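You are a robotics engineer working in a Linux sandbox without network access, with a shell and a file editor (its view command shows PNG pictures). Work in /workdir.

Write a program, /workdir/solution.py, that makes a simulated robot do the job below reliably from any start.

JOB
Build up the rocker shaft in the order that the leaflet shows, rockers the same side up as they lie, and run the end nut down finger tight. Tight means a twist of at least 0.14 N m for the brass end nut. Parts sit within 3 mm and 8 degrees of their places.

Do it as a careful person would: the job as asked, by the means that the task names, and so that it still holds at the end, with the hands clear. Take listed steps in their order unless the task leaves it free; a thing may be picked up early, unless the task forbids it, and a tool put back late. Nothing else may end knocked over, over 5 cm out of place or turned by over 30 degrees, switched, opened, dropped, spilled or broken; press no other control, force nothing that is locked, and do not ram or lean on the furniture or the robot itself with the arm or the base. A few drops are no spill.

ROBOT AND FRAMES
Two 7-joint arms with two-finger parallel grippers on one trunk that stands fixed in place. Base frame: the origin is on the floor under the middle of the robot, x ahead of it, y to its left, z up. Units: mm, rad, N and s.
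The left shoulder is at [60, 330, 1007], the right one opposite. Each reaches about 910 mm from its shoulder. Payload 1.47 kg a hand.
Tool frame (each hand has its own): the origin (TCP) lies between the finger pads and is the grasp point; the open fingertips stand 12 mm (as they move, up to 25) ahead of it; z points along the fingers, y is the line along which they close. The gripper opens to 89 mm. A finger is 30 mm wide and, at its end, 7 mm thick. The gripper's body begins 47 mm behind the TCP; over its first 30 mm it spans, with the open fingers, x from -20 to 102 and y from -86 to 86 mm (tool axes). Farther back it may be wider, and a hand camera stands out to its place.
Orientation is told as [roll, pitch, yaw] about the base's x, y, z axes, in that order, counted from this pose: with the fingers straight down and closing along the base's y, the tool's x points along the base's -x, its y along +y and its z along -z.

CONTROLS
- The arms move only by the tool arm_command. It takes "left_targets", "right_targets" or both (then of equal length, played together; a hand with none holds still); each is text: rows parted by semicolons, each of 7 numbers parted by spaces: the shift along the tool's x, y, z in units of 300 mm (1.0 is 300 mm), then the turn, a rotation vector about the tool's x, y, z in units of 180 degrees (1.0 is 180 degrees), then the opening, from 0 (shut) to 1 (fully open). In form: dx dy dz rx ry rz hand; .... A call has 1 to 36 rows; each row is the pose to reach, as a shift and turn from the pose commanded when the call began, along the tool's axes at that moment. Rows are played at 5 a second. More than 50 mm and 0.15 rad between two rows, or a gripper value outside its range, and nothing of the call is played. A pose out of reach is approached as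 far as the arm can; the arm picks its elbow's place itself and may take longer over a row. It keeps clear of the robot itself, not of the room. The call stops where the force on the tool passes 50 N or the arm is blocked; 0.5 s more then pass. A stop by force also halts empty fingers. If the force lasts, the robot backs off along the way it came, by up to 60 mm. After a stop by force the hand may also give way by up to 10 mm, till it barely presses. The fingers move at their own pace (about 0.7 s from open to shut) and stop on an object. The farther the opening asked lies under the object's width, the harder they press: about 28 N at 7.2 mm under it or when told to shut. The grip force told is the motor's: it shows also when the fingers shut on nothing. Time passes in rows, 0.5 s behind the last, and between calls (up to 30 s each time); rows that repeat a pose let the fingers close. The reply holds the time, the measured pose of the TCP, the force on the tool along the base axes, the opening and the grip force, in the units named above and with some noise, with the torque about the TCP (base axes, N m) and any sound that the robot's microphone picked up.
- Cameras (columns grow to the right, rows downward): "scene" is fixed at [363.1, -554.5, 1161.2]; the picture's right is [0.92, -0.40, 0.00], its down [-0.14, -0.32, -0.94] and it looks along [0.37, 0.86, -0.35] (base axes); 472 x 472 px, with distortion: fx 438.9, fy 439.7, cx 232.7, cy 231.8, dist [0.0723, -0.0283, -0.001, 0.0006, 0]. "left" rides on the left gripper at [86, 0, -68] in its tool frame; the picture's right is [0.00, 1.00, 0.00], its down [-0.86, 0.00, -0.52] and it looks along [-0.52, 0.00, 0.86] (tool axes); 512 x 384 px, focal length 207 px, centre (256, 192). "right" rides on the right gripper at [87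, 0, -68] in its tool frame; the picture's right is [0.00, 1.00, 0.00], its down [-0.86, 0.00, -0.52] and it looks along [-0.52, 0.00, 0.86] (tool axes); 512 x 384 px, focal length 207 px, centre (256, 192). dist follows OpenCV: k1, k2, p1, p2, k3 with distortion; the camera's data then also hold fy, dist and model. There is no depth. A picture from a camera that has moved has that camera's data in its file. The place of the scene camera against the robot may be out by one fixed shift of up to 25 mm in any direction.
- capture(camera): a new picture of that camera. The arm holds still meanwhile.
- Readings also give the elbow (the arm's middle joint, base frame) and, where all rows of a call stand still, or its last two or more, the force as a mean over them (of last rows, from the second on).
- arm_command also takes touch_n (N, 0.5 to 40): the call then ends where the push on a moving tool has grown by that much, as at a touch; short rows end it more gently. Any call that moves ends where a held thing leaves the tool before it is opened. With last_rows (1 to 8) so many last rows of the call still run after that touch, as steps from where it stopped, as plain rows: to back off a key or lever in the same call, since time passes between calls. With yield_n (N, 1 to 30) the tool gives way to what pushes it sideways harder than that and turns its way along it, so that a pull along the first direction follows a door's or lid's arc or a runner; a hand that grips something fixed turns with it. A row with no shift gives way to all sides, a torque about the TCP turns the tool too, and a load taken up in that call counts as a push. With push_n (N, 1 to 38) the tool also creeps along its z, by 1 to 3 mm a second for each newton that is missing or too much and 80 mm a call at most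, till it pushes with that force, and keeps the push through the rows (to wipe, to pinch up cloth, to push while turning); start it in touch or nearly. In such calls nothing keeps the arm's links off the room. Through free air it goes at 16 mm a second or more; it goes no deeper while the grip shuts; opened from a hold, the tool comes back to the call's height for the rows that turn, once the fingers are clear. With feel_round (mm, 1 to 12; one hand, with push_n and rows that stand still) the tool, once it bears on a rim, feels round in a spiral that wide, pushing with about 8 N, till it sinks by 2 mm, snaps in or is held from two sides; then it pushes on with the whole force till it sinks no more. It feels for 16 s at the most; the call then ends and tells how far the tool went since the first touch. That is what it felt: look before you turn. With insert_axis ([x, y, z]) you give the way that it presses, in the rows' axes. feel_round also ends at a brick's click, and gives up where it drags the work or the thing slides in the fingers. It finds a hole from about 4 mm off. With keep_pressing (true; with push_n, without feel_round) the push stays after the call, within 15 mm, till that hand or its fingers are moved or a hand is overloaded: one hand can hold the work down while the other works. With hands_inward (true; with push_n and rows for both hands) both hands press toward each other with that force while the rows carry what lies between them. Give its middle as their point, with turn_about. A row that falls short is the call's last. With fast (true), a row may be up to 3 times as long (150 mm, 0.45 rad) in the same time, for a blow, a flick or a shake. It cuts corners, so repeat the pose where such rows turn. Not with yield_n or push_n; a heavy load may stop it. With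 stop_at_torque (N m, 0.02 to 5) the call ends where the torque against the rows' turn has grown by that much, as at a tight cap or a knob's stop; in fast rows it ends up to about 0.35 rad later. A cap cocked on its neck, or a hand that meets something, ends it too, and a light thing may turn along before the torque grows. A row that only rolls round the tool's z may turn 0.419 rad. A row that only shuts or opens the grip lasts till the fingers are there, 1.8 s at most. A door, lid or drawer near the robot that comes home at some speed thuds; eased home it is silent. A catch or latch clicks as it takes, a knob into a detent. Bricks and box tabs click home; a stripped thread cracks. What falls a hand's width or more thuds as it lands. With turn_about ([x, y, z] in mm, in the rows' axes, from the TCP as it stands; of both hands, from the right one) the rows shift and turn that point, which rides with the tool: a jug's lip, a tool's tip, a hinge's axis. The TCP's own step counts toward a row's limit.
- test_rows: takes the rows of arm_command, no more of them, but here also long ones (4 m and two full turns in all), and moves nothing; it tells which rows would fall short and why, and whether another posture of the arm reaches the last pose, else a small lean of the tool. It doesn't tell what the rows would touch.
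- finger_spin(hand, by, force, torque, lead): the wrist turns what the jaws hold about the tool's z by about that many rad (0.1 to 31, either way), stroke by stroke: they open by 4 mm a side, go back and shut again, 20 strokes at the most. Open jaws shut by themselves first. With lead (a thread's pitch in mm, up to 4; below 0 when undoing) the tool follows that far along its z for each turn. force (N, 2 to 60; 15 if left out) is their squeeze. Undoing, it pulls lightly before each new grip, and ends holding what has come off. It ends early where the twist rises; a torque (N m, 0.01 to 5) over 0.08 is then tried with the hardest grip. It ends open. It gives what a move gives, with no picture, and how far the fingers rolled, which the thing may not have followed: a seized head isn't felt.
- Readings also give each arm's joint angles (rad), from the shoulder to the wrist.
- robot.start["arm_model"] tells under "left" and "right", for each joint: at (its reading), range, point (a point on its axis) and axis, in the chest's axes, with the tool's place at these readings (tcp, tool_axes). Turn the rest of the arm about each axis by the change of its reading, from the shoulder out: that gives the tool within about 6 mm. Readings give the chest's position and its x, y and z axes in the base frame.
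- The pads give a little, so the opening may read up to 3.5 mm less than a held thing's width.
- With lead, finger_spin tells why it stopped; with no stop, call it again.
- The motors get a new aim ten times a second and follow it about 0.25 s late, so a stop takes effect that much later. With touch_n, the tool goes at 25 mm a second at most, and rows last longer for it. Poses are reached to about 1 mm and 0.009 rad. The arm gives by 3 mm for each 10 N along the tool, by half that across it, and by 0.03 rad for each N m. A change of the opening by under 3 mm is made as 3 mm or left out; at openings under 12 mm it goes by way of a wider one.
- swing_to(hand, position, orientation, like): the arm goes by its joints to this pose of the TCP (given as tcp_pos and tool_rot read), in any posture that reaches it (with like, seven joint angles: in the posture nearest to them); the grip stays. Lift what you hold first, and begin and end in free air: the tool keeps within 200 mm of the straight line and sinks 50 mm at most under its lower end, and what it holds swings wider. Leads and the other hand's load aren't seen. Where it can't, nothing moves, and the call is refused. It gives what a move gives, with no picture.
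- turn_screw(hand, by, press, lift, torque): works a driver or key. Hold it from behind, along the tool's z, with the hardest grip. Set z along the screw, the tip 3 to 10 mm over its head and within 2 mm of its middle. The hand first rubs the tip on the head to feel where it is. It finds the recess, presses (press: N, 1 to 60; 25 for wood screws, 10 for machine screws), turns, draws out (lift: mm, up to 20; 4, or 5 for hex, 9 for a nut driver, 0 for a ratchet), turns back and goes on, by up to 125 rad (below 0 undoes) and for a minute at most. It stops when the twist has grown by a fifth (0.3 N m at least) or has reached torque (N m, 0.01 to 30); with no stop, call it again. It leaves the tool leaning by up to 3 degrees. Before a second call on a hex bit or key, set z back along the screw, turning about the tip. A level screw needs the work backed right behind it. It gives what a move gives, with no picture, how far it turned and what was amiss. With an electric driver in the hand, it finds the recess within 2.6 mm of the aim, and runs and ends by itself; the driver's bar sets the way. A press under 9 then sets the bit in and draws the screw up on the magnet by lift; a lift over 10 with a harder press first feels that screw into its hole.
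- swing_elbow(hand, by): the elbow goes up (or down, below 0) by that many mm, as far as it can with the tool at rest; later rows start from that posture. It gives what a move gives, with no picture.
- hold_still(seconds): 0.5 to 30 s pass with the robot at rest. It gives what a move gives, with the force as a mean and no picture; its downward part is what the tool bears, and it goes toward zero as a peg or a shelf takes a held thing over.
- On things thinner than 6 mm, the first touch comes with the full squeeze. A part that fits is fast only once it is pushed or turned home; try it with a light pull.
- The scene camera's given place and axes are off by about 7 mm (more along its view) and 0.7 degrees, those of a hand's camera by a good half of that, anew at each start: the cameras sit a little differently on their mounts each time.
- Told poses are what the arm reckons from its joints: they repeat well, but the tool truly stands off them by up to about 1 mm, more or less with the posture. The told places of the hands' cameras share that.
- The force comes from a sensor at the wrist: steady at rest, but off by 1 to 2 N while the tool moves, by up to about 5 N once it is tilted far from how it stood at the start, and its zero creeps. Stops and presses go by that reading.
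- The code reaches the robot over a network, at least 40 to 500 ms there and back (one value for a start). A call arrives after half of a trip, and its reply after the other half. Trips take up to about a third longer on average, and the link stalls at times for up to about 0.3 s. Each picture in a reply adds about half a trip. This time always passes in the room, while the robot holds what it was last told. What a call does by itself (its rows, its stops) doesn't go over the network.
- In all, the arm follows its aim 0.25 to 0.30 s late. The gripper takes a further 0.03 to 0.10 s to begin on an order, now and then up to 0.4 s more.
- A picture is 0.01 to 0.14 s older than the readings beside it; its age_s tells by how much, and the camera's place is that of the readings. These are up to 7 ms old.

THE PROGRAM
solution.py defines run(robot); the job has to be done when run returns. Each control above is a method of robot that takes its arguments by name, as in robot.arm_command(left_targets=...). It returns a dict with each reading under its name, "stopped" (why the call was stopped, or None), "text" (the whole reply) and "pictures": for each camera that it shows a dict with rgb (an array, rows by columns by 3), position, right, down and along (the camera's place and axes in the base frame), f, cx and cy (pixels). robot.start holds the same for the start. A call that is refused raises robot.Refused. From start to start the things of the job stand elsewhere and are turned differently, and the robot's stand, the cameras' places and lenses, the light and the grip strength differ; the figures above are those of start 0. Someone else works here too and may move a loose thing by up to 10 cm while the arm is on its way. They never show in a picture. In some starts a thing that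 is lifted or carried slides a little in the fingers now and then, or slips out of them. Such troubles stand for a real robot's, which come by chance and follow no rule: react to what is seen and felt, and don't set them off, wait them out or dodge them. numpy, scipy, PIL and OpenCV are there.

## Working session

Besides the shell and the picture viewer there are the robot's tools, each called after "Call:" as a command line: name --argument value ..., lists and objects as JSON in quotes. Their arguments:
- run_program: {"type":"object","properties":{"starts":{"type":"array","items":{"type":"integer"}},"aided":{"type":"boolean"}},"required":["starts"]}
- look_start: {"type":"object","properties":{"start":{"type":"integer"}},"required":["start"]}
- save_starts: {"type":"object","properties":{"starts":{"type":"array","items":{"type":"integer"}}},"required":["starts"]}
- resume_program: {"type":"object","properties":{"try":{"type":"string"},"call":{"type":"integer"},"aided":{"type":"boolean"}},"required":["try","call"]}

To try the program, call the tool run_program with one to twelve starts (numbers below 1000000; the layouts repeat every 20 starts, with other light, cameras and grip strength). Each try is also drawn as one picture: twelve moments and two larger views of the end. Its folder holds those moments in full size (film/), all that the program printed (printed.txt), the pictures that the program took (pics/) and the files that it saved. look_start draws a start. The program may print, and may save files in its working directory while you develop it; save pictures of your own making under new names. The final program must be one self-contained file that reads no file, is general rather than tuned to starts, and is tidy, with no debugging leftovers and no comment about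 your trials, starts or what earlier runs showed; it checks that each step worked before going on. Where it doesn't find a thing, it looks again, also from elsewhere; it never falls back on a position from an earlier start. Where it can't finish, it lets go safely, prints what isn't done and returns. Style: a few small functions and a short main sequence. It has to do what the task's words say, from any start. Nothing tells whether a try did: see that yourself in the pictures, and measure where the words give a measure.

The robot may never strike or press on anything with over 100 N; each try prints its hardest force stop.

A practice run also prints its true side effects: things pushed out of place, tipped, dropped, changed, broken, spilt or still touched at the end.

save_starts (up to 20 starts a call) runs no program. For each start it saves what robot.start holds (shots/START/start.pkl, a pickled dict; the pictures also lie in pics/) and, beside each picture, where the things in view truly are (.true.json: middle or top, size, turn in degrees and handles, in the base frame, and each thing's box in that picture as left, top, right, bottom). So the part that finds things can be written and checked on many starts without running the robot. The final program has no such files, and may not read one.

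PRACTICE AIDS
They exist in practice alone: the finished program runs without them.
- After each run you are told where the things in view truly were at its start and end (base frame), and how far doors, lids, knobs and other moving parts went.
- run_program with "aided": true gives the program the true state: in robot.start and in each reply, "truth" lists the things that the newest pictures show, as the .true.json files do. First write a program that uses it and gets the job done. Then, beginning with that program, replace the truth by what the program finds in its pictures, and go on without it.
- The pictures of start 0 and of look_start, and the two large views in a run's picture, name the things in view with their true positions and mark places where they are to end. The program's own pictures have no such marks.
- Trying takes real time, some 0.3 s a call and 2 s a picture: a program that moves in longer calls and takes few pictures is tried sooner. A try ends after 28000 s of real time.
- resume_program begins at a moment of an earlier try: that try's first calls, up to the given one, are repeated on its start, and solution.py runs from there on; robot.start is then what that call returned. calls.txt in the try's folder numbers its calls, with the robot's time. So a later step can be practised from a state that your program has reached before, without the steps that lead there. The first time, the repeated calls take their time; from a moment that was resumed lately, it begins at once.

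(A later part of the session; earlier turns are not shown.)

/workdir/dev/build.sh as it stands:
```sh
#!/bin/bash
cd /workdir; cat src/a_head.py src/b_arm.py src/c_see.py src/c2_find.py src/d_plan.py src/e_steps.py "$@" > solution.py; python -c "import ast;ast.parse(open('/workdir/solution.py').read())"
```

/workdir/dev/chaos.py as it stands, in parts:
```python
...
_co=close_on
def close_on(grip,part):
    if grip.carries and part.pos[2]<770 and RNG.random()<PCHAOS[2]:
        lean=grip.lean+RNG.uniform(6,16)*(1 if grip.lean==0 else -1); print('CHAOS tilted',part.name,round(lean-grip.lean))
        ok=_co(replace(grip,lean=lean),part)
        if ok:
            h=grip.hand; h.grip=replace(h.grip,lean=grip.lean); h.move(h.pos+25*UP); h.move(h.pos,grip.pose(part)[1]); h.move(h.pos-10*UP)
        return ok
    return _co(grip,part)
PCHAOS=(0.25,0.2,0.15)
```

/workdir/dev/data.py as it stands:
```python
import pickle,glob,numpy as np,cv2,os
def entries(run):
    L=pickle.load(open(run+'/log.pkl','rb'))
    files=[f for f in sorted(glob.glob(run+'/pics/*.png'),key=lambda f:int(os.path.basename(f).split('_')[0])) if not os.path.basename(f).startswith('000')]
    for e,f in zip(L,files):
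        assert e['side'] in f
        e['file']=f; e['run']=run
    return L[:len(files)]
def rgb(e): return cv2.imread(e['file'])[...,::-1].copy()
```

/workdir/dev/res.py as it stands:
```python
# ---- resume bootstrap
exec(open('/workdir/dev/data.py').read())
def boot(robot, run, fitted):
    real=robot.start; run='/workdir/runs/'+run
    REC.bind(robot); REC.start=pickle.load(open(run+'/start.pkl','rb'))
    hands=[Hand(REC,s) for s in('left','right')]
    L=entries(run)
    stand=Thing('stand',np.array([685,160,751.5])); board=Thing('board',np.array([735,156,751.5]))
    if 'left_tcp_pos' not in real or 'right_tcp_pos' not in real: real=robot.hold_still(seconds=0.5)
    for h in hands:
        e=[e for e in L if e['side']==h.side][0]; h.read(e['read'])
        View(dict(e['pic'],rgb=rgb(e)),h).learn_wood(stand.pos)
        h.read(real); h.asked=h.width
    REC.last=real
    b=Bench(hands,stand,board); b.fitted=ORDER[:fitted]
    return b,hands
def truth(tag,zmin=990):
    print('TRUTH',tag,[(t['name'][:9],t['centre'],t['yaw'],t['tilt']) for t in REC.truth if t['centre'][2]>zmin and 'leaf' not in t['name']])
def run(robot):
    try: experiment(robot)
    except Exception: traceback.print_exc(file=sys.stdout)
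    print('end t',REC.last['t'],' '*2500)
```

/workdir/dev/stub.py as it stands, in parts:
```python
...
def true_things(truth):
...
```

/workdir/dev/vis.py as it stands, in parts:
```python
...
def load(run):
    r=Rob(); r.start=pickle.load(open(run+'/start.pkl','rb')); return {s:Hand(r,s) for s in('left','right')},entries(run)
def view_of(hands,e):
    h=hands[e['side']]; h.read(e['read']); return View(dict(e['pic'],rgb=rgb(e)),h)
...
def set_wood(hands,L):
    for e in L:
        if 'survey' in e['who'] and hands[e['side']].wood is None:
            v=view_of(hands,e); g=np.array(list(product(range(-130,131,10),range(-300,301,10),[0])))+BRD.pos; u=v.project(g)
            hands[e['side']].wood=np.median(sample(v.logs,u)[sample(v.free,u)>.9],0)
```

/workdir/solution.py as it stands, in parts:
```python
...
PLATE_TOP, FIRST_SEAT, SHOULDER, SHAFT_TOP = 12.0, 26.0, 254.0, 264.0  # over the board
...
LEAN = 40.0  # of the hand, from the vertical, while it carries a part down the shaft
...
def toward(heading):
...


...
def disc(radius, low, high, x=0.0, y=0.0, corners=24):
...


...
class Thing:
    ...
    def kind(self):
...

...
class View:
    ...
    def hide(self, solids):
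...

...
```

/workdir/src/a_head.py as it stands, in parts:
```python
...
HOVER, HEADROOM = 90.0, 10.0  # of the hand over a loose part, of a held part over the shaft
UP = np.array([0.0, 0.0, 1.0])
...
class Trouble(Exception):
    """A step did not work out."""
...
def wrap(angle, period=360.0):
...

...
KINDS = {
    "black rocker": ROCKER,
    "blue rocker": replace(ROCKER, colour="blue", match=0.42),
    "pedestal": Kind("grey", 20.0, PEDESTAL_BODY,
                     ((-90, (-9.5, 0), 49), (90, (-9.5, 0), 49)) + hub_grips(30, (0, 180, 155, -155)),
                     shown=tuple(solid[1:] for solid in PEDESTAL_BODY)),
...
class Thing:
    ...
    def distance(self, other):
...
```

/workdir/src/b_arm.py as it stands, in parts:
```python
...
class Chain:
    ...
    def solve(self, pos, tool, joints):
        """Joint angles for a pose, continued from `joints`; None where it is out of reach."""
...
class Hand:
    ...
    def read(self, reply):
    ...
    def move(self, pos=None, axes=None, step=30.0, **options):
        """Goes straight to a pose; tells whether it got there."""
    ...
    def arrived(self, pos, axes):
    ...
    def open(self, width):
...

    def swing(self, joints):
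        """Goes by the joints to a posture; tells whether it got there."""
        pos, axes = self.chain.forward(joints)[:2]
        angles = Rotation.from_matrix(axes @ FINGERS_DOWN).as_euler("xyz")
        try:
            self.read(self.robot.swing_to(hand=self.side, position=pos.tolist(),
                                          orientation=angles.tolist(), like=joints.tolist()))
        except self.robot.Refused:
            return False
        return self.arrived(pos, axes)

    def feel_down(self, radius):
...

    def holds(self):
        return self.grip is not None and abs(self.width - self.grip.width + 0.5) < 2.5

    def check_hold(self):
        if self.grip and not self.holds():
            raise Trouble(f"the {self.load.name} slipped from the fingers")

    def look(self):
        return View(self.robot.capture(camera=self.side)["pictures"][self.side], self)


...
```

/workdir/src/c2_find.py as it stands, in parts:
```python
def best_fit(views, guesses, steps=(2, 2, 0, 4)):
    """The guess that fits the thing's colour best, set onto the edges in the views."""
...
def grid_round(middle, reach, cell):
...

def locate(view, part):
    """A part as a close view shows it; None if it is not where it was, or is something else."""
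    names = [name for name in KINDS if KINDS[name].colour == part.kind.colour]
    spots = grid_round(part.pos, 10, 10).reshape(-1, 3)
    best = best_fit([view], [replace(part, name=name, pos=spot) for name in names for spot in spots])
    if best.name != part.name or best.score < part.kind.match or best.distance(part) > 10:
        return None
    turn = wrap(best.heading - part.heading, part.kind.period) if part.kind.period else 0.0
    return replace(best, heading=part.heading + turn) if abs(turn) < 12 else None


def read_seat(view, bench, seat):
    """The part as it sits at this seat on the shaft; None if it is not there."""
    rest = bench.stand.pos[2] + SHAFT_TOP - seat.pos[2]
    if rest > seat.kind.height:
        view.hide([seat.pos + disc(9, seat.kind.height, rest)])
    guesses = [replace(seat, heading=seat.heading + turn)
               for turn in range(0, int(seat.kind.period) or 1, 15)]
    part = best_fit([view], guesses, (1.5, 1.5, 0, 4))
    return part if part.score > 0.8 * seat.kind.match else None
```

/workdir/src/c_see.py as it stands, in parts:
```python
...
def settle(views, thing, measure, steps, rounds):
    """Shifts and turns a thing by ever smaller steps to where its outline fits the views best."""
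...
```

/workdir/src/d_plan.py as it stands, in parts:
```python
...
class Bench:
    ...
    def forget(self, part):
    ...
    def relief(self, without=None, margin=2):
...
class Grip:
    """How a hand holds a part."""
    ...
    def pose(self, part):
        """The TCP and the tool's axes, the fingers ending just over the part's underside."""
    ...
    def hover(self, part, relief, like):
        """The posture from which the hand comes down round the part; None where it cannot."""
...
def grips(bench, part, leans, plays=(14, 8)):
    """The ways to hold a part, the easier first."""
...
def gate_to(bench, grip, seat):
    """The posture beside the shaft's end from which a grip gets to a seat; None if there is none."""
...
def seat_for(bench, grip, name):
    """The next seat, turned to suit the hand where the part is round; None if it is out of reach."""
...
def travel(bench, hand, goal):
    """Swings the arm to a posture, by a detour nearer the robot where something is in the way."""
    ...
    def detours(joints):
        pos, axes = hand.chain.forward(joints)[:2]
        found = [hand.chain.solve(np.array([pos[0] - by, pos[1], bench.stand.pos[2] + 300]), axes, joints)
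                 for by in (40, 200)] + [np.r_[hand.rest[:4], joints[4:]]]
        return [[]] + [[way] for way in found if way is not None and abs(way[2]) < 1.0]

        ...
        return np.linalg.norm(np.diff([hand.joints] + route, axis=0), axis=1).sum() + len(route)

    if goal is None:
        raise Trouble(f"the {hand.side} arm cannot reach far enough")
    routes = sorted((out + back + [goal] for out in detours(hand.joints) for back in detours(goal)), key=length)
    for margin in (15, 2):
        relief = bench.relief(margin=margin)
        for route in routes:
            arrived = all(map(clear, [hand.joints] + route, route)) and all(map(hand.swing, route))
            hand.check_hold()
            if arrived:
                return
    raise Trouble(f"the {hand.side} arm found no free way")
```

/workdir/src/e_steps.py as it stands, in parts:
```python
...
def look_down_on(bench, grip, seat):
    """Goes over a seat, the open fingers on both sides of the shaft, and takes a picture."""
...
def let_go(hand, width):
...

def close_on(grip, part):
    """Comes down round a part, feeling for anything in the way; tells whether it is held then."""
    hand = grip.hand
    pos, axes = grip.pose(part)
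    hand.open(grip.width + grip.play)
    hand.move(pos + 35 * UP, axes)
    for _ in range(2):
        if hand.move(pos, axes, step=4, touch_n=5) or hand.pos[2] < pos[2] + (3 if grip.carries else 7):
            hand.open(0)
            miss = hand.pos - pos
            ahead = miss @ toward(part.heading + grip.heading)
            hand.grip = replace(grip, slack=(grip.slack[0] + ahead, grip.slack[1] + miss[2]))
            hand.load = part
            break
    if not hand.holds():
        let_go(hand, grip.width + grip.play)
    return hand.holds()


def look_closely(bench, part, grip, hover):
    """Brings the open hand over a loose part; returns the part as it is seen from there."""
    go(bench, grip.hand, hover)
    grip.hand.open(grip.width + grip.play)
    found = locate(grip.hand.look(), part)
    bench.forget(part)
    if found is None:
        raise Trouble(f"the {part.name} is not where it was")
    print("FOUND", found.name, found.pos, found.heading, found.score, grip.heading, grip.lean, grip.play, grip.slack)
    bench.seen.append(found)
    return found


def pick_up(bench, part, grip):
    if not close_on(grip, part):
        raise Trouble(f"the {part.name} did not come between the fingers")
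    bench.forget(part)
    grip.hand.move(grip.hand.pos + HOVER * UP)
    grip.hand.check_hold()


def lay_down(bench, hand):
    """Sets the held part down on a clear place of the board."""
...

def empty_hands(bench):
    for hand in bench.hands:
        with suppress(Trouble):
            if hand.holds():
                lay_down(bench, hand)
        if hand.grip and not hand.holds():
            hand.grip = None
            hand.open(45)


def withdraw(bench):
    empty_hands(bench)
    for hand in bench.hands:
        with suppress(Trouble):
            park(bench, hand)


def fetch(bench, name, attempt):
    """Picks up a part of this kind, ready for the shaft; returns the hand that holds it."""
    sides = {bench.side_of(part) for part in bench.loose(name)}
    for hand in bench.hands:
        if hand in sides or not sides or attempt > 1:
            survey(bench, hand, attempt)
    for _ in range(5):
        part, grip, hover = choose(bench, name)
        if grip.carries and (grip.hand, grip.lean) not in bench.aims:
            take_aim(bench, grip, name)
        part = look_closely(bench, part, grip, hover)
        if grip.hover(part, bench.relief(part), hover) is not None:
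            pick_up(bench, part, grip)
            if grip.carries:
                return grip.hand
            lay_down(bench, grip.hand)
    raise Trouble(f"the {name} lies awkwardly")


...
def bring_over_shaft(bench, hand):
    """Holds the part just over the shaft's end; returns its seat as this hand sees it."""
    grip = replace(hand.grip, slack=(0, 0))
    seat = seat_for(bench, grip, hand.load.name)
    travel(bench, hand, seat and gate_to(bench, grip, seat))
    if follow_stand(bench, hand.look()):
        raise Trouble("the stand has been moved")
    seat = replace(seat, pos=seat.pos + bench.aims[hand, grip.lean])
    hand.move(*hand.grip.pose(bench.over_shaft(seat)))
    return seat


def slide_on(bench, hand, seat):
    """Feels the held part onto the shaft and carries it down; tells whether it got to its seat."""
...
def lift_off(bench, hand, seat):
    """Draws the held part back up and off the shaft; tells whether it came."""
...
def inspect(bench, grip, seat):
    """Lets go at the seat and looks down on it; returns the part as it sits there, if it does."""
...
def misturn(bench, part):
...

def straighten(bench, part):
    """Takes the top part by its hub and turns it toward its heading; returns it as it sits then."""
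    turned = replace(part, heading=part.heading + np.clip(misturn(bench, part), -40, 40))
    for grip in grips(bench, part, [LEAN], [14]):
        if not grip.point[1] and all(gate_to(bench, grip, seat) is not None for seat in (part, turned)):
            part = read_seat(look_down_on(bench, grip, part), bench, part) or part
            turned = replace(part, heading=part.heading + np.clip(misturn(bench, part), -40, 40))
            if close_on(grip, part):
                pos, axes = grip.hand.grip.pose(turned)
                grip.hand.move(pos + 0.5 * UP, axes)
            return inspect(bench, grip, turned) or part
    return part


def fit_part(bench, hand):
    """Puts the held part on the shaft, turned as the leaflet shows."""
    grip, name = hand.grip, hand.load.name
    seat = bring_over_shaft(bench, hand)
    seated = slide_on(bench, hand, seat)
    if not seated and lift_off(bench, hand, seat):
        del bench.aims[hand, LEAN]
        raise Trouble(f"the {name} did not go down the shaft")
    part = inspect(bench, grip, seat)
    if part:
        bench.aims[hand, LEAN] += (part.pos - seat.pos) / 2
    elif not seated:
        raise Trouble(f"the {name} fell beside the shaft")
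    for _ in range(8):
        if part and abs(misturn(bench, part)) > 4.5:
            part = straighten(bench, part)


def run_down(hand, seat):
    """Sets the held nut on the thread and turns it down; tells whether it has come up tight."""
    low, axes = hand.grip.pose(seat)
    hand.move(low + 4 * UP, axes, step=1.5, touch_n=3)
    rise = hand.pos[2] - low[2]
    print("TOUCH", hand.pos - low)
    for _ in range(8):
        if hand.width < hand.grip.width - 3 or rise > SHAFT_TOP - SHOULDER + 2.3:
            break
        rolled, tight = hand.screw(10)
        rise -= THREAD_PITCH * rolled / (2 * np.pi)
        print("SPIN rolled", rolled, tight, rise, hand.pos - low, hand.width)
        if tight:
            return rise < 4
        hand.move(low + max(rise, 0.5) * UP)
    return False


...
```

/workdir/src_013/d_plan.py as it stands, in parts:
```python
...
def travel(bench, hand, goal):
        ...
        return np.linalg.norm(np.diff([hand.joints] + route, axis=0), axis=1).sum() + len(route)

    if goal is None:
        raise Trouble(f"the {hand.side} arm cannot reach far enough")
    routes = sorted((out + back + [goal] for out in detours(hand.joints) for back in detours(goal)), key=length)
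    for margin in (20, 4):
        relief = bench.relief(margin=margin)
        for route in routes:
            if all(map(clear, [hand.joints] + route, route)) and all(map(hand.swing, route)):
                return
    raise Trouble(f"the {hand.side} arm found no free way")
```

```bash
cd /workdir; for r in runs/00[2-9]_* runs/01[0-3]_*; do n=$(grep -c "left the tool" $r/printed.txt); [ $n -gt 0 ] && { echo "== $r"; grep -B1 "left the tool" $r/printed.txt | cut -c1-210; }; done; ls runs/013_start3
```

```text
== runs/004_start12
left go [661.6 224.4 880.5] -> [661.6 224.3 879.9] err 0.6 0.004 F [ 0.3  0.4 -0.9] w 27.2 q [ 0.075  0.452 -0.093  1.827  0.984  0.871  1.251] None
left go [ 661.6  224.4 1052.5] -> [ 661.3  225.  1050.8] err 1.8 0.003 F [-0.1  0.2  0.4] w 20.0 q [ 0.08   0.265 -0.14   1.634  0.784  1.145  1.564] stopped in row 5 (left hand): the held thing left the tool; 
== runs/006_start3
right go [ 619.3 -110.8  862.2] -> [ 619.2 -110.2  862.6] err 0.7 0.003 F [-0.6  1.  -0.9] w 27.6 q [-0.161  0.436  0.445  1.986  0.871  0.546  1.389] None
right go [ 619.3 -110.8  922.2] -> [ 618.8 -110.6  921.5] err 0.9 0.003 F [-0.7  1.1  0.1] w 0.0 q [-0.154  0.318  0.417  1.967  0.81   0.658  1.508] stopped in row 2 (right hand): the held thing left the tool;
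  SLIDE at [0, 0, 140] dt 3.0 [   1.4   -3.1 -139.9] tilt 0 yaw -75.0 w 0.0 stopped in row 2 (right hand): the held thing left the tool; ['heard: thud']
--
  SLIDE at [0, 0, 40] dt 1.0 [  1.8   4.1 -30.8] tilt 20 yaw -84.0 w 27.6  []
right go [ 767.3 -110.8  862.2] -> [ 766.9 -109.6  832.5] err 29.7 0.005 F [-0.9  1.  -0.4] w 0.0 q [0.    0.925 0.262 1.25  0.616 0.756 1.607] stopped in row 1 (right hand): the held thing left the tool; the c
  SLIDE at [0, 0, 80] dt 1.8 [ -9.   -3.1 -20.2] tilt 0 yaw -100.0 w 0.0 stopped in row 1 (right hand): the held thing left the tool; []
== runs/007_start12
CYCLE 11 blue inlet rocker t 224.0 w 27.2 27.4
right go [ 620.3 -109.8  817.2] -> [ 620.3 -109.7  817.5] err 0.3 0.006 F [-0.4 -0.3  0.1] w 0.0 q [-0.143  0.543  0.438  1.963  0.897  0.494  1.3  ] stopped in row 1 (right hand): the held thing left the tool;
  SLIDE at [0, 0, 35] dt 1.2 [  3.6  -0.8 -35.8] tilt 0 yaw -79.0 w 0.0 stopped in row 1 (right hand): the held thing left the tool; []
--
right go [ 689.2 -108.4  932.2] -> [ 689.2 -109.2  931.4] err 1.2 0.006 F [-0.6 -0.6 -0.8] w 27.2 q [-0.024  0.469  0.291  1.728  0.721  0.635  1.712] None
right go [ 689.2 -108.4 1052.2] -> [ 689.  -107.2 1052.3] err 1.2 0.009 F [-0.4 -0.3 -0.1] w 0.0 q [0.002 0.342 0.241 1.578 0.609 0.859 1.925] stopped in row 4 (right hand): the held thing left the tool; the co
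  SLIDE at [0, 0, 270] dt 8.3 [  -0.9  -14.  -269.9] tilt 0 yaw -62.0 w 0.0 stopped in row 4 (right hand): the held thing left the tool; ['heard: thud']
--
right go [ 624.4 -108.2  932.2] -> [ 624.2 -109.8  931.6] err 1.8 0.005 F [-0.7 -0.3 -0.9] w 27.2 q [-0.147  0.372  0.379  1.847  0.738  0.826  1.442] None
right go [ 624.4 -108.2 1052.2] -> [ 625.2 -108.6 1023.6] err 28.6 0.007 F [-0.8 -0.4  0.7] w 0.0 q [-0.143  0.271  0.358  1.728  0.677  1.002  1.593] stopped in row 4 (right hand): the held thing left the tool
  SLIDE at [0, 0, 270] dt 9.1 [   1.4   -3.8 -242. ] tilt 0 yaw -62.0 w 0.0 stopped in row 4 (right hand): the held thing left the tool; ['heard: thud']
--
right go [ 630.8 -108.8  982.2] -> [ 630.9 -108.5  983.3] err 1.1 0.001 F [-0.6 -0.4 -0.8] w 27.2 q [-0.187  0.468  0.414  1.553  0.565  1.161  1.414] None
right go [ 630.8 -108.8 1052.2] -> [ 631.  -109.1 1051.4] err 0.9 0.003 F [-0.4 -0.4 -0.3] w 0.0 q [-0.182  0.433  0.408  1.417  0.548  1.304  1.51 ] stopped in row 2 (right hand): the held thing left the tool;
  SLIDE at [0, 0, 270] dt 6.9 [  -0.    -5.9 -269.1] tilt 0 yaw -44.0 w 0.0 stopped in row 2 (right hand): the held thing left the tool; ['heard: thud']
== runs/007_start3
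right go [763.4 -15.8 932.2] -> [763.1 -16.1 932.8] err 0.8 0.004 F [-0.4  0.8  0.4] w 32.0 q [0.218 0.899 0.119 1.005 0.62  0.949 1.815] None
right go [763.4 -15.8 812.2] -> [764.1 -15.9 850.6] err 38.4 0.007 F [-1.2  0.6  0.3] w 0.0 q [0.208 0.991 0.152 1.072 0.667 0.81  1.695] stopped in row 3 (right hand): the held thing left the tool; the command
  SLIDE at [0, 0, 30] dt 9.4 [ -1.7   1.6 -67.8] tilt 0 yaw -86.0 w 0.0 stopped in row 3 (right hand): the held thing left the tool; ['heard: thud']
== runs/013_start3
   #197 t357 persist>fetch>pick_up l arm_c p[761.7, 421.0, 871.7] w27.2 F[-0.3, -0.2, -0.5] q[-0.4, 1.0, 0.2, 0.9, 0.6, 1.3, 1.4]  
   #198 t359 persist>bring_over_shaft>travel>swing l swing p[653.6, 276.0, 1049.5] w0.0 F[-0.3, 0.3, 1.5] q[-0.2, 0.2, 0.0, 1.7, 0.7, 1.1, 1.5] stopped (left hand): the held thing left the tool; the commanded p
calls.txt
film
film.png
log.pkl
pics
printed.txt
solution.py
start.pkl
```

```bash
cd /workdir; for s in 3 12 23 32; do echo "== $s cycles $(grep -c CYCLE runs/007_start$s/printed.txt)"; grep SLIDE runs/007_start$s/printed.txt | cut -c1-110; done; grep -h SLIDE runs/006_*/printed.txt | cut -c1-110; cat dev/e7.py | head -30
```

```text
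== 3 cycles 42
  SLIDE at [0, 0, 30] dt 9.4 [ -1.7   1.6 -67.8] tilt 0 yaw -86.0 w 0.0 stopped in row 3 (right hand): the hel
== 12 cycles 35
  SLIDE at [0, 0, 35] dt 1.2 [  3.6  -0.8 -35.8] tilt 0 yaw -79.0 w 0.0 stopped in row 1 (right hand): the hel
  SLIDE at [0, 0, 270] dt 8.3 [  -0.9  -14.  -269.9] tilt 0 yaw -62.0 w 0.0 stopped in row 4 (right hand): the
  SLIDE at [0, 0, 270] dt 9.1 [   1.4   -3.8 -242. ] tilt 0 yaw -62.0 w 0.0 stopped in row 4 (right hand): the
  SLIDE at [0, 0, 270] dt 6.9 [  -0.    -5.9 -269.1] tilt 0 yaw -44.0 w 0.0 stopped in row 2 (right hand): the
  SLIDE at [0, 0, 270] dt 8.4 [-2.3  0.3  2.6] tilt 0 yaw -104.0 w 24.8  []
  SLIDE at [0, 0, 270] dt 8.9 [-1.6  0.4  1.3] tilt 1 yaw -76.0 w 24.8  []
== 23 cycles 42
== 32 cycles 42
  SLIDE at [0, 0, 140] dt 3.0 [   1.4   -3.1 -139.9] tilt 0 yaw -75.0 w 0.0 stopped in row 2 (right hand): the
  SLIDE at [0, 0, 40] dt 1.0 [  1.8   4.1 -30.8] tilt 20 yaw -84.0 w 27.6  []
  SLIDE at [0, 0, 80] dt 1.8 [ -9.   -3.1 -20.2] tilt 0 yaw -100.0 w 0.0 stopped in row 1 (right hand): the he
  SLIDE at [0, 0, 40] dt 1.0 [ -2.2  -3.9 -38.4] tilt 0 yaw -109.0 w 0.0  []
def run(robot):
    A=Arm(robot,'left'); A.grip=0
    r=robot.capture(camera='right')
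    def show(tag):
        print('>>',tag,A.p,A.force,A.r['stopped'] and A.r['stopped'][:90],[t['yaw']+90 for t in sorted(A.r['truth'],key=lambda t:t['centre'][2]) if t['centre'][2]>900],[(t['centre'],t['tilt']) for t in A.r['truth'] if 'brass' in t['name']])
    p0=np.array([685.2,160.3,1053.]); R=A.R
    rng=np.random.default_rng(0); cmd=None; E=[]
    swing(A,p0+[-60,0,0],R,A.q.tolist()); cmd=p0+[-60,0,0]; E.append(A.p-cmd)
    for k in range(24):
        d=rng.normal(size=3)*[1,1,.3]; d*=[20,20,3,3,1,0][k%6]/np.linalg.norm(d)
        if cmd[2]+d[2]>1055 or cmd[2]+d[2]<1045: d[2]*=-1
        if abs(cmd[0]+d[0]-625)>30: d[0]*=-1
        A.take(robot.arm_command(left_targets=' '.join('%.6f'%x for x in [*(R.T@d/300),0,0,0,0]))); cmd=cmd+d; E.append(A.p-cmd)
    print('>> err',np.round(E,1).tolist())
    for off in ((0,-2),(3,0),(-2.5,2.5)):
        A.go(p0+[*off,0],R,grip=0); A.go(p0+[*off,-7],R); A.go(p0+[*off,-16],R,step=0.6,touch_n=2); show('touch')
        A.take(robot.finger_spin(hand='left',by=5,force=20,torque=0.2,lead=1.5)); show('spin')
        A.take(robot.finger_spin(hand='left',by=-9,force=20,lead=-1.5)); show('undo')
        A.go(A.p+[0,0,5],grip=0); show('up')
        R=A.R
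    print(' '*2500)
def swing(A,p,R,like):
    r=A.take(A.robot.swing_to(hand=A.side,position=[float(x) for x in p],orientation=[float(x) for x in Rot.from_matrix(R@DOWN).as_euler('xyz')],like=like))
```

```bash
cd /workdir; grep -n FOUND runs/017_start4/printed.txt | sed -n 1,3p | cut -c1-200; sed -n 50,60p runs/017_start4/calls.txt | cut -c1-330; grep -B8 -m1 REFUSED runs/017_start0/printed.txt | cut -c1-200;  grep -n -i "swing" runs/017_start0/calls.txt | awk -F'[ :]' '$2>=195 && $2<=206' | cut -c1-330
```

```text
29:FOUND black rocker [620.67101662 415.04205481 751.70825195] -6.200000000000011 0.33004823327064514 -68 40.0 14 (0.0, 0.0)
54:FOUND black rocker [671.77101662 207.94205481 762.70825195] 227.59999999999997 0.3340570628643036 68 40.0 14 (0.0, 0.0)
86:FOUND pedestal [631.37101662 305.64205481 751.70825195] -1.9999999999999887 0.717551589012146 -90 40.0 14 (0.0, 0.0)
50 94.2 s arm_command
51 95.5 s arm_command
52 97.1 s arm_command
53 99.2 s swing_to
54 101.6 s swing_to
55 104.2 s swing_to
56 106.8 s swing_to
57 112.0 s swing_to
58 115.8 s swing_to
59 116.0 s capture
60 118.4 s arm_command
CHAOS tilted pedestal -6
   #195 t390 add_part>fetch>pick_up>close_on>close_on l arm_c p[540.0, 210.2, 806.0] w44.0 F[0.4, -0.3, -0.1] q[0.1, 0.6, -0.3, 2.0, -1.9, -0.7, -2.2]  
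   #196 t392 add_part>fetch>pick_up>close_on>close_on l arm_c p[539.6, 209.9, 770.1] w44.0 F[0.5, -0.2, 0.1] q[0.1, 0.6, -0.2, 2.1, -1.8, -0.7, -2.3]  
   #197 t394 add_part>fetch>pick_up>close_on>close_on>open l arm_c p[539.7, 209.9, 770.5] w29.2 F[0.3, -0.4, 0.0] q[0.1, 0.6, -0.2, 2.1, -1.8, -0.7, -2.3]  
   #198 t395 add_part>fetch>pick_up>close_on l arm_c p[539.1, 209.4, 796.0] w29.2 F[0.8, -0.4, -1.1] q[0.1, 0.6, -0.3, 2.0, -1.9, -0.7, -2.2]  
   #199 t396 add_part>fetch>pick_up>close_on l arm_c p[537.9, 208.6, 796.3] w29.2 F[0.0, -1.3, -1.4] q[-0.0, 0.6, -0.2, 2.1, -1.7, -0.7, -2.5]  
   #200 t397 add_part>fetch>pick_up>close_on l arm_c p[537.6, 208.8, 787.0] w29.2 F[0.4, -0.6, -0.5] q[-0.0, 0.6, -0.2, 2.1, -1.7, -0.7, -2.5]  
   #201 t399 add_part>fetch>pick_up l arm_c p[537.7, 208.4, 877.3] w29.2 F[0.6, -0.4, -0.6] q[0.1, 0.4, -0.2, 2.1, -2.0, -0.8, -2.1]  
   #202 add_part>bring_over_shaft>bring_over_shaft>travel>swing REFUSED it found no way there; nothing moved
202:202 402.1 s swing_to
203:203 404.4 s swing_to
204:204 407.0 s swing_to
205:205 408.8 s swing_to
206:206 411.2 s swing_to
```

```bash
cd /workdir; cp -r src src_017; python - <<'E'
import re
def sub(f,a,b):
    s=open(f).read(); assert s.count(a)==1,(f,a,s.count(a)); open(f,'w').write(s.replace(a,b))
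sub('src/b_arm.py','''    def swing(self, joints):
        """Goes by the joints to a posture; tells whether it got there."""''','''    def swing(self, joints, halvings=2):
        """Goes by the joints to a posture, in stages if need be; tells whether it got there."""''')
sub('src/b_arm.py','''        except self.robot.Refused:
            return False
        return self.arrived(pos, axes)''','''        except self.robot.Refused:
            stages = (self.joints + joints) / 2, joints
            return halvings > 0 and all(self.swing(stage, halvings - 1) for stage in stages)
        return self.arrived(pos, axes)''')
sub('src/d_plan.py','''        found = [hand.chain.solve(np.array([pos[0] - by, pos[1], bench.stand.pos[2] + 300]), axes, joints)
                 for by in (40, 200)] + [np.r_[hand.rest[:4], joints[4:]]]
        return''','''        found = [hand.chain.solve(np.array([pos[0] - by, pos[1], bench.stand.pos[2] + 305]), axes, joints)
                 for by in ((0, 80) if hand.grip else (40, 200))]
        if not hand.grip:
            found.append(np.r_[hand.rest[:4], joints[4:]])
        return''')
sub('src/e_steps.py','''    if not close_on(grip, part):
        raise Trouble(f"the {part.name} did not come between the fingers")
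    bench.forget(part)
    grip.hand.move(grip.hand.pos + HOVER * UP)
    grip.hand.check_hold()
''','''    """Takes a loose part and lifts it, drawing it out from under the stack first where it lies close."""
    hand, gap = grip.hand, part.distance(bench.stand)
    if not close_on(grip, part):
        raise Trouble(f"the {part.name} did not come between the fingers")
    bench.forget(part)
    if gap < 90:
        hand.move(hand.pos + (part.pos - bench.stand.pos) * [1, 1, 0] * (90 / gap - 1) + 5 * UP, touch_n=8)
    hand.move(hand.pos + HOVER * UP)
    hand.check_hold()
''')
E
cat > dev/x1.py <<'E'
def experiment(robot):
    b,H=boot(robot,RUN,NF); h=H[0]
    h.asked=0
    h.grip=Grip(h,GH,(0,0),W,40.); h.load=Thing(NAME,np.array([671.,208,762]),227.)
    seat=seat_for(b,h.grip,NAME); gate=gate_to(b,h.grip,seat); print('gate',gate.round(1),h.joints.round(1))
    travel(b,h,gate)
    truth('end')
E
(cat dev/x1.py; echo "RUN,NF,GH,W,NAME='017_start4',0,68,28,'black rocker'") > dev/x2.py
dev/build.sh dev/rec.py dev/res.py dev/x2.py
```

```text
(no output)
```

Call:
resume_program --try "017_start4" --call 52 --aided true

```text
start 4: the program ran to its end; ended at 106 s after 6 calls; force stops 0; side effects: wk exhaust2 is still touched; picture: runs/018_start4/film.png
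truly, at the start (base frame, mm): black exhaust rocker middle [692.0, 405.0, 760.0], turned -82.0 degrees; alloy pedestal middle [700.0, 304.0, 762.0], turned -86.0 degrees; blue inlet rocker middle [767.0, -110.0, 760.0], turned -85.0 degrees; yellow spacer spring middle [620.0, -20.0, 767.0], turned -90.0 degrees; black exhaust rocker middle [621.0, 410.0, 760.0], turned -96.0 degrees; alloy pedestal middle [780.0, 311.0, 762.0], turned -95.0 degrees; blue inlet rocker middle [691.0, -105.0, 760.0], turned -98.0 degrees; yellow spacer spring middle [690.0, -20.0, 767.0], turned -90.0 degrees; black exhaust rocker middle [766.0, 410.0, 760.0], turned -94.0 degrees; alloy pedestal middle [620.0, 305.0, 762.0], turned -90.0 degrees; blue inlet rocker middle [622.0, -110.0, 760.0], turned -86.0 degrees; bronze thrust collar middle [765.0, -10.0, 757.0], turned -90.0 degrees; brass end nut middle [645.0, 45.0, 758.0], turned -90.0 degrees; rocker shaft stand middle [685.0, 160.0, 884.0], turned -90.0 degrees; rocker job board middle [735.0, 160.0, 752.0], turned -90.0 degrees
truly, at the end (base frame, mm): black exhaust rocker middle [692.0, 405.0, 760.0], turned -82.0 degrees; alloy pedestal middle [700.0, 304.0, 762.0], turned -86.0 degrees; blue inlet rocker middle [767.0, -110.0, 760.0], turned -85.0 degrees; yellow spacer spring middle [620.0, -20.0, 767.0], turned -90.0 degrees; black exhaust rocker middle [645.0, 53.0, 1034.0], turned -91.0 degrees; alloy pedestal middle [780.0, 311.0, 762.0], turned -95.0 degrees; blue inlet rocker middle [691.0, -105.0, 760.0], turned -98.0 degrees; yellow spacer spring middle [690.0, -20.0, 767.0], turned -90.0 degrees; black exhaust rocker middle [766.0, 410.0, 760.0], turned -94.0 degrees; alloy pedestal middle [620.0,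 305.0, 762.0], turned -90.0 degrees; blue inlet rocker middle [622.0, -110.0, 760.0], turned -86.0 degrees; bronze thrust collar middle [765.0, -10.0, 757.0], turned -90.0 degrees; brass end nut middle [645.0, 45.0, 758.0], turned -90.0 degrees; rocker shaft stand middle [685.0, 160.0, 884.0], turned -90.0 degrees; rocker job board middle [735.0, 160.0, 752.0], turned -90.0 degrees
```

```bash
cd /workdir; cut -c1-220 runs/018_start4/printed.txt
```

```text
gate [ 0.8  0.9 -0.2  0.5 -0.5  1.8 -1.4] [-0.1  0.4  0.2  1.9  0.9  0.7  1.4]
   #1 t99 experiment>travel>swing l swing p[588.1, 213.9, 1056.3] w27.6 F[-1.4, 0.6, 0.3] q[-0.1, -0.0, 0.1, 2.0, 0.8, 1.0, 1.6]  
   #2 experiment>travel>swing REFUSED it found no way there; nothing moved
   #3 t102 experiment>travel>swing><genexpr>>swing l swing p[631.7, 130.7, 1030.4] w27.6 F[-0.1, 0.3, -0.6] q[0.3, 0.4, -0.0, 1.3, 0.1, 1.4, 0.1]  
   #4 experiment>travel>swing><genexpr>>swing REFUSED it found no way there; nothing moved
   #5 t104 experiment>travel>swing><genexpr>>swing><genexpr>>swing l swing p[648.7, 99.7, 1027.9] w27.6 F[0.7, -0.2, -1.3] q[0.5, 0.7, -0.1, 0.9, -0.2, 1.6, -0.7]  
   #6 t106 experiment>travel>swing><genexpr>>swing><genexpr>>swing l swing p[641.4, 51.7, 1056.1] w27.6 F[0.6, -1.1, -1.7] q[0.8, 0.9, -0.2, 0.6, -0.5, 1.8, -1.4]  
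TRUTH end [('black exh', [645.0, 53.0, 1035.0], -91.0, 0)]
end t 105.9                                                                                                                                                                                                                 
```

```bash
cd /workdir; cat dev/u4.py; echo ----; cat dev/u12.py; echo ----; sed -n '/^TNAME/,/^def find_work/p' dev/stub.py; echo ---; cat dev/u14.py
```

```text
exec(open('dev/vis.py').read())
from collections import defaultdict
good=defaultdict(list); bad=defaultdict(list)
for run in sys.argv[1:]:
    hands,L=load(run); set_wood(hands,L)
    b=Bench(list(hands.values()),STAND,BRD)
    for e in L:
        if 'survey' not in e['who']: continue
        v=view_of(hands,e); b.fitted=e['fitted']; t0=time.time()
        F=find_parts(v,b); T=[t for t in true_things(e['truth']) if t.name!='stand' and t.distance(STAND)>20]
        for t in T:
            if b.side_of(t) is not v.hand: continue
            m=[f for f in F if f.name==t.name and f.distance(t)<8]
            if not m: print('MISSED',run,e['n'],t.name,t.pos); continue
            f=m[0]; good[t.name].append((f.score,f.distance(t),abs(wrap(f.heading-t.heading,t.kind.period or 1e-9))))
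        for f in F:
            if b.side_of(f) is v.hand and not any(f.name==t.name and f.distance(t)<8 for t in T):
                near=[t.name for t in T if t.distance(f)<25]
                bad[f.name,tuple(near)].append((round(f.score,2),run[-6:],e['n'],f.pos.round().tolist()))
print('t',time.time()-t0)
for k,g in good.items(): g=np.array(g); print(k,len(g),'score',np.percentile(g[:,0],[0,10,50]),'d',np.percentile(g[:,1],[50,100]),'h',np.percentile(g[:,2],[50,90,100]))
for k,g in bad.items(): print('BAD',k,len(g),sorted(g)[::-1][:2])
----
exec(open('dev/vis.py').read())
for run in sys.argv[1:]:
    hands,L=load(run); set_wood(hands,L); out=[]
    for e in L:
        if 'pick_up' in e['who']:
            v=view_of(hands,e); p=Thing(*e['things']['part']); f=locate(v,p)
            out.append(f and '%s %.2f'%(f.name[:3],f.score))
    print(run,out)
----
TNAME={'black exhaust rocker':'black rocker','alloy pedestal':'pedestal','blue inlet rocker':'blue rocker','yellow spacer spring':'spring','bronze thrust collar':'collar','brass end nut':'nut','rocker shaft stand':'stand'}
def true_things(truth):
    out=[]
    for t in truth:
        if t['name'] not in TNAME: continue
        n=TNAME[t['name']]; c=np.array(t['centre'],float); y=t['yaw']
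        if 'rocker' in n: c=c-5*toward(y)-1.0*toward(y+90)
        if n=='pedestal': c=c+9.5*toward(y+90)
        c[2]=t['foot_top_z'][0]; out.append(Thing(n,c,wrap(y+90),float(t['tilt'])))
    return out
def find_work(hands):
---
exec(open('dev/vis.py').read())
import re
for run in sorted(glob.glob(sys.argv[1])):
    L=entries(run); lines={}
    for l in open(run+'/printed.txt'):
        m=re.match(r'   #(\d+) t\S+ (\S+) . \S+ p(\[.*?\]) w(\S+) F(\[.*?\])',l)
        if m: lines[int(m[1])]=(m[2],np.array(eval(m[3])),float(m[4]),np.array(eval(m[5])))
    prev=None
    for e in L:
        if 'bring_over' in e['who']:
            t=[t for t in e['truth'] if t['centre'][2]>1015]; prev=(e['n'],t[0]) if t else None
        if 'inspect' in e['who'] and prev and prev[1]['name'][:3] in sys.argv[2].split(','):
            seat=Thing(*e['things']['seat'])
            c=[t for t in e['truth'] if t['name']==prev[1]['name'] and abs(t['foot_top_z'][0]-seat.pos[2])<6 and abs(t['centre'][1]-160)<30]
            if not c: continue
            ns=[n for n in range(prev[0],e['n']) if n in lines]
            op=[n for n in ns if 'open' in lines[n][0]][0]
            print(run[-7:],prev[1]['name'][:3],'z%d'%seat.pos[2],'gate %d/%d'%(wrap(prev[1]['yaw']+90),prev[1]['tilt']),'seated %d'%wrap(c[0]['yaw']+90),'feel' if any('feel' in lines[n][0] for n in ns) else '    ','over',lines[ns[0]][1][:2],'d',lines[op-1][1][:2]-lines[ns[0]][1][:2],'F',lines[op-1][3]-lines[op][3],'open shift',lines[op][1]-lines[op-1][1])
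```

```bash
cd /workdir; cat > dev/v1.py <<'E'
exec(open('dev/vis.py').read())
def mirror(k): 
    m=lambda ss:tuple(s*[-1,1,1] for s in ss)
    return replace(k,solids=m(k.solids),shown=m(k.shown))
for n in('black rocker','blue rocker'): KINDS['m'+n]=mirror(KINDS[n])
from collections import defaultdict
R=defaultdict(list)
for run in sorted(sum((glob.glob(a) for a in sys.argv[1:]),[])):
    hands,L=load(run); set_wood(hands,L)
    for e in L:
        if not('look_closely' in e['who'] or 'pick_up' in e['who']) or 'part' not in e['things']: continue
        p=Thing(*e['things']['part'])
        if 'rocker' not in p.name: continue
        T=[t for t in true_things(e['truth']) if t.name==p.name and t.distance(p)<25]
        if not T: continue
        t=T[0]; v=view_of(hands,e); spots=grid_round(p.pos,10,10).reshape(-1,3)
        S=[]
        for nm in(p.name,'m'+p.name):
            for turn in(0,180):
                f=best_fit([v],[Thing(nm,s,p.heading+turn) for s in spots]); 
                S.append((f.score,settle([v],f,edge_step,(0,0,0,0),1).score))
        S=np.array(S)
        if t.score>3 or abs(wrap(t.heading-p.heading))>20 or S[:,0].argmax()!=0: print(run[-10:],e['n'],p.name[:5],'tilt',t.score,'dh %.0f'%wrap(t.heading-p.heading),S[:,0],S[:,1])
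        else: R[p.name].append(S)
for k,S in R.items():
    S=np.array(S); print(k,len(S),'score',np.percentile(S[:,0,0],[0,10,50]))
    for j,nm in enumerate(('180','mirror','mirror180'),1): print('  ',nm,'colour ratio',np.percentile(S[:,j,0]/S[:,0,0],[50,90,100]),'edge ratio',np.percentile(S[:,j,1]/S[:,0,1],[50,90,100]))
E
time python dev/v1.py 'runs/009*' 'runs/013*' 'runs/017*'
```

```text
13_start14 121 black tilt 0.0 dh 1 [0.3  0.28 0.26 0.3 ] [5.53 4.74 5.17 4.9 ]
13_start15 110 black tilt 0.0 dh 1 [0.3  0.28 0.26 0.3 ] [5.53 4.8  5.11 4.98]
13_start15 195 black tilt 0.0 dh 0 [0.29 0.27 0.3  0.3 ] [5.53 4.63 5.08 4.91]
13_start17 194 black tilt 0.0 dh -0 [0.29 0.27 0.24 0.29] [7.05 5.56 6.11 5.87]
013_start3 216 black tilt 13.0 dh -2 [0.35 0.29 0.29 0.35] [4.42 4.09 4.34 4.51]
017_start1 179 black tilt 0.0 dh 0 [0.31 0.28 0.25 0.32] [6.23 5.25 5.73 5.58]
017_start1 193 black tilt 0.0 dh 2 [0.34 0.32 0.33 0.36] [6.11 5.14 5.5  5.36]
017_start4 236 blue  tilt 33.0 dh -3 [0.44 0.38 0.44 0.31] [4.7  4.2  4.36 4.29]
017_start4 247 blue  tilt 33.0 dh 2 [0.4  0.33 0.4  0.45] [4.44 4.27 4.11 4.26]
017_start4 257 blue  tilt 33.0 dh -0 [0.36 0.36 0.29 0.49] [4.72 4.58 4.26 4.62]
017_start4 267 blue  tilt 33.0 dh 2 [0.43 0.4  0.38 0.35] [4.56 4.07 4.31 4.15]
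017_start6 158 black tilt 167.0 dh -176 [0.37 0.29 0.28 0.32] [6.6  6.26 5.99 6.69]
black rocker 31 score [0.29 0.3  0.33]
   180 colour ratio [0.87 0.92 0.93] edge ratio [0.82 0.84 0.85]
   mirror colour ratio [0.83 0.92 0.95] edge ratio [0.9  0.91 0.92]
   mirror180 colour ratio [0.96 0.99 1.  ] edge ratio [0.86 0.89 0.93]
blue rocker 32 score [0.5  0.55 0.59]
   180 colour ratio [0.7  0.71 0.73] edge ratio [0.81 0.88 0.91]
   mirror colour ratio [0.67 0.72 0.79] edge ratio [0.87 0.93 0.97]
   mirror180 colour ratio [0.85 0.89 0.93] edge ratio [0.88 0.9  0.92]
real	0m22.120s
user	0m21.899s
sys	0m0.459s
```

```bash
cd /workdir; python - <<'E'
def sub(f,a,b):
    s=open(f).read(); assert s.count(a)==1,(f,a,s.count(a)); open(f,'w').write(s.replace(a,b))
def between(f,a,b,new):
    s=open(f).read(); i=s.index(a); j=s.index(b,i) if b else len(s); open(f,'w').write(s[:i]+new+s[j:])
between('src/b_arm.py','    def holds(self):','    def look(self):','''    def holds(self):
        """Whether the fingers are shut on something thicker than the shaft."""
        return self.grip is not None and self.width > 20

    def check_hold(self):
        if abs(self.width - self.grip.width + 0.5) > 2.5:
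            raise Trouble(f"the {self.load.name} slipped in the fingers")

''')
sub('src/d_plan.py','''            arrived = all(map(clear, [hand.joints] + route, route)) and all(map(hand.swing, route))
            hand.check_hold()
            if arrived:
                return
''','''            if all(map(clear, [hand.joints] + route, route)) and all(map(hand.swing, route)):
                return
''')
between('src/c2_find.py','def locate(',None,'''def locate(view, part):
    """A part as a close view shows it; None if it is not where it was, or is something else."""
    def merit(fit):
        return fit.score * settle([view], fit, edge_step, (0, 0, 0, 0), 1).score

    names = [name for name in KINDS if KINDS[name].colour == part.kind.colour]
    spots = grid_round(part.pos, 10, 10).reshape(-1, 3)
    best = max((best_fit([view], [Thing(name, spot, part.heading + turn) for spot in spots])
                for name in names for turn in {0, KINDS[name].period / 2}), key=merit)
    if best.name != part.name or best.score < part.kind.match or best.distance(part) > 10:
        return None
    turn = wrap(best.heading - part.heading, part.kind.period) if part.kind.period else 0.0
    return replace(best, heading=part.heading + turn)


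def read_seat(view, bench, seat, within=60):
    """The part as it sits at this seat on the shaft, turned by so much at most; None if it is not there."""
    rest = bench.stand.pos[2] + SHAFT_TOP - seat.pos[2]
    if rest > seat.kind.height:
        view.hide([seat.pos + disc(9, seat.kind.height, rest)])
    turns = range(-within, within + 1, 15) if seat.kind.period else [0]
    part = best_fit([view], [replace(seat, heading=seat.heading + turn) for turn in turns], (1.5, 1.5, 0, 4))
    return part if part.score > 0.8 * seat.kind.match else None


''')
f='src/e_steps.py'
between(f,'def close_on(','def look_closely(','''def close_on(grip, part, to=0.0):
    """Comes down round a part and shuts the fingers; tells whether nothing was felt in the way."""
    hand = grip.hand
    pos, axes = grip.pose(part)
    hand.open(grip.width + grip.play)
    hand.move(pos + 35 * UP, axes)
    for _ in range(2):
        if hand.move(pos, axes, step=4, touch_n=5) or hand.pos[2] < pos[2] + (3 if grip.carries else 7):
            hand.open(to)
            miss = hand.pos - pos
            ahead = miss @ toward(part.heading + grip.heading)
            hand.grip = replace(grip, slack=(grip.slack[0] + ahead, grip.slack[1] + miss[2]))
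            hand.load = part
            return True
    return False


''')
sub(f,'''    if not close_on(grip, part):
        raise Trouble(f"the {part.name} did not come between the fingers")
''','''    if not close_on(grip, part) or not hand.holds_true():
        let_go(hand, grip.width + grip.play)
        raise Trouble(f"the {part.name} did not come between the fingers")
''')
sub('src/b_arm.py','''    def check_hold(self):
        if abs(self.width - self.grip.width + 0.5) > 2.5:
''','''    def holds_true(self):
        """Whether the fingers are as far apart as the part is wide where they are to hold it."""
        return self.grip is not None and abs(self.width - self.grip.width + 0.5) < 2.5

    def check_hold(self):
        if not self.holds_true():
''')
between(f,'def empty_hands(','def withdraw(','''def empty_hands(bench):
    for hand in bench.hands:
        if hand.grip and hand.width > 4:
            with suppress(Trouble):
                lay_down(bench, hand)
        elif hand.grip:
            hand.grip = None
            hand.open(45)


''')
sub(f,'''        part = look_closely(bench, part, grip, hover)
        if grip.hover(part, bench.relief(part), hover) is not None:
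            pick_up(bench, part, grip)
''','''        found = look_closely(bench, part, grip, hover)
        if abs(found.heading - part.heading) < 12 and grip.hover(found, bench.relief(found), hover) is not None:
            pick_up(bench, found, grip)
''')
sub(f,'''    travel(bench, hand, seat and gate_to(bench, grip, seat))
''','''    travel(bench, hand, seat and gate_to(bench, grip, seat))
    hand.check_hold()
''')
between(f,'def straighten(','def run_down(','''def straighten(bench, part):
    """Turns the top part toward its heading; returns it as it sits then, None if the seat is felt bare."""
    def turned(part):
        return replace(part, heading=part.heading + np.clip(misturn(bench, part), -40, 40))

    for grip in grips(bench, part, [LEAN], [14]):
        if not grip.point[1] and all(gate_to(bench, grip, it) is not None for it in (part, turned(part))):
            hand = grip.hand
            part = read_seat(look_down_on(bench, grip, part), bench, part, within=0) or part
            bare = close_on(grip, part, to=grip.width - 9) and hand.width < grip.width - 6
            if hand.holds_true():
                pos, axes = hand.grip.pose(turned(part))
                hand.move(pos + 0.5 * UP, axes)
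                part = turned(part)
            part = inspect(bench, grip, part) or part
            return None if bare else part
    return part


def fit_part(bench, hand):
    """Puts the held part on the shaft, turned as the leaflet shows."""
    grip, name = hand.grip, hand.load.name
    seat = bring_over_shaft(bench, hand)
    carried = slide_on(bench, hand, seat)
    if not carried and lift_off(bench, hand, seat):
        del bench.aims[hand, LEAN]
        raise Trouble(f"the {name} did not go down the shaft")
    part = inspect(bench, grip, seat)
    if carried and part:
        bench.aims[hand, LEAN] += (part.pos - seat.pos) / 2
    else:
        part = straighten(bench, part or seat)
    for _ in range(6):
        if part and abs(misturn(bench, part)) > 4:
            part = straighten(bench, part)
    if not part:
        raise Trouble(f"the {name} fell beside the shaft")


''')
E
sed -i 's/^def close_on(grip,part):/def close_on(grip,part,to=0.):/; s/    return _co(grip,part)$/    return _co(grip,part,to)/' dev/chaos.py; dev/build.sh dev/rec.py; python -m pyflakes solution.py 2>/dev/null | head
```

```text
(no output)
```

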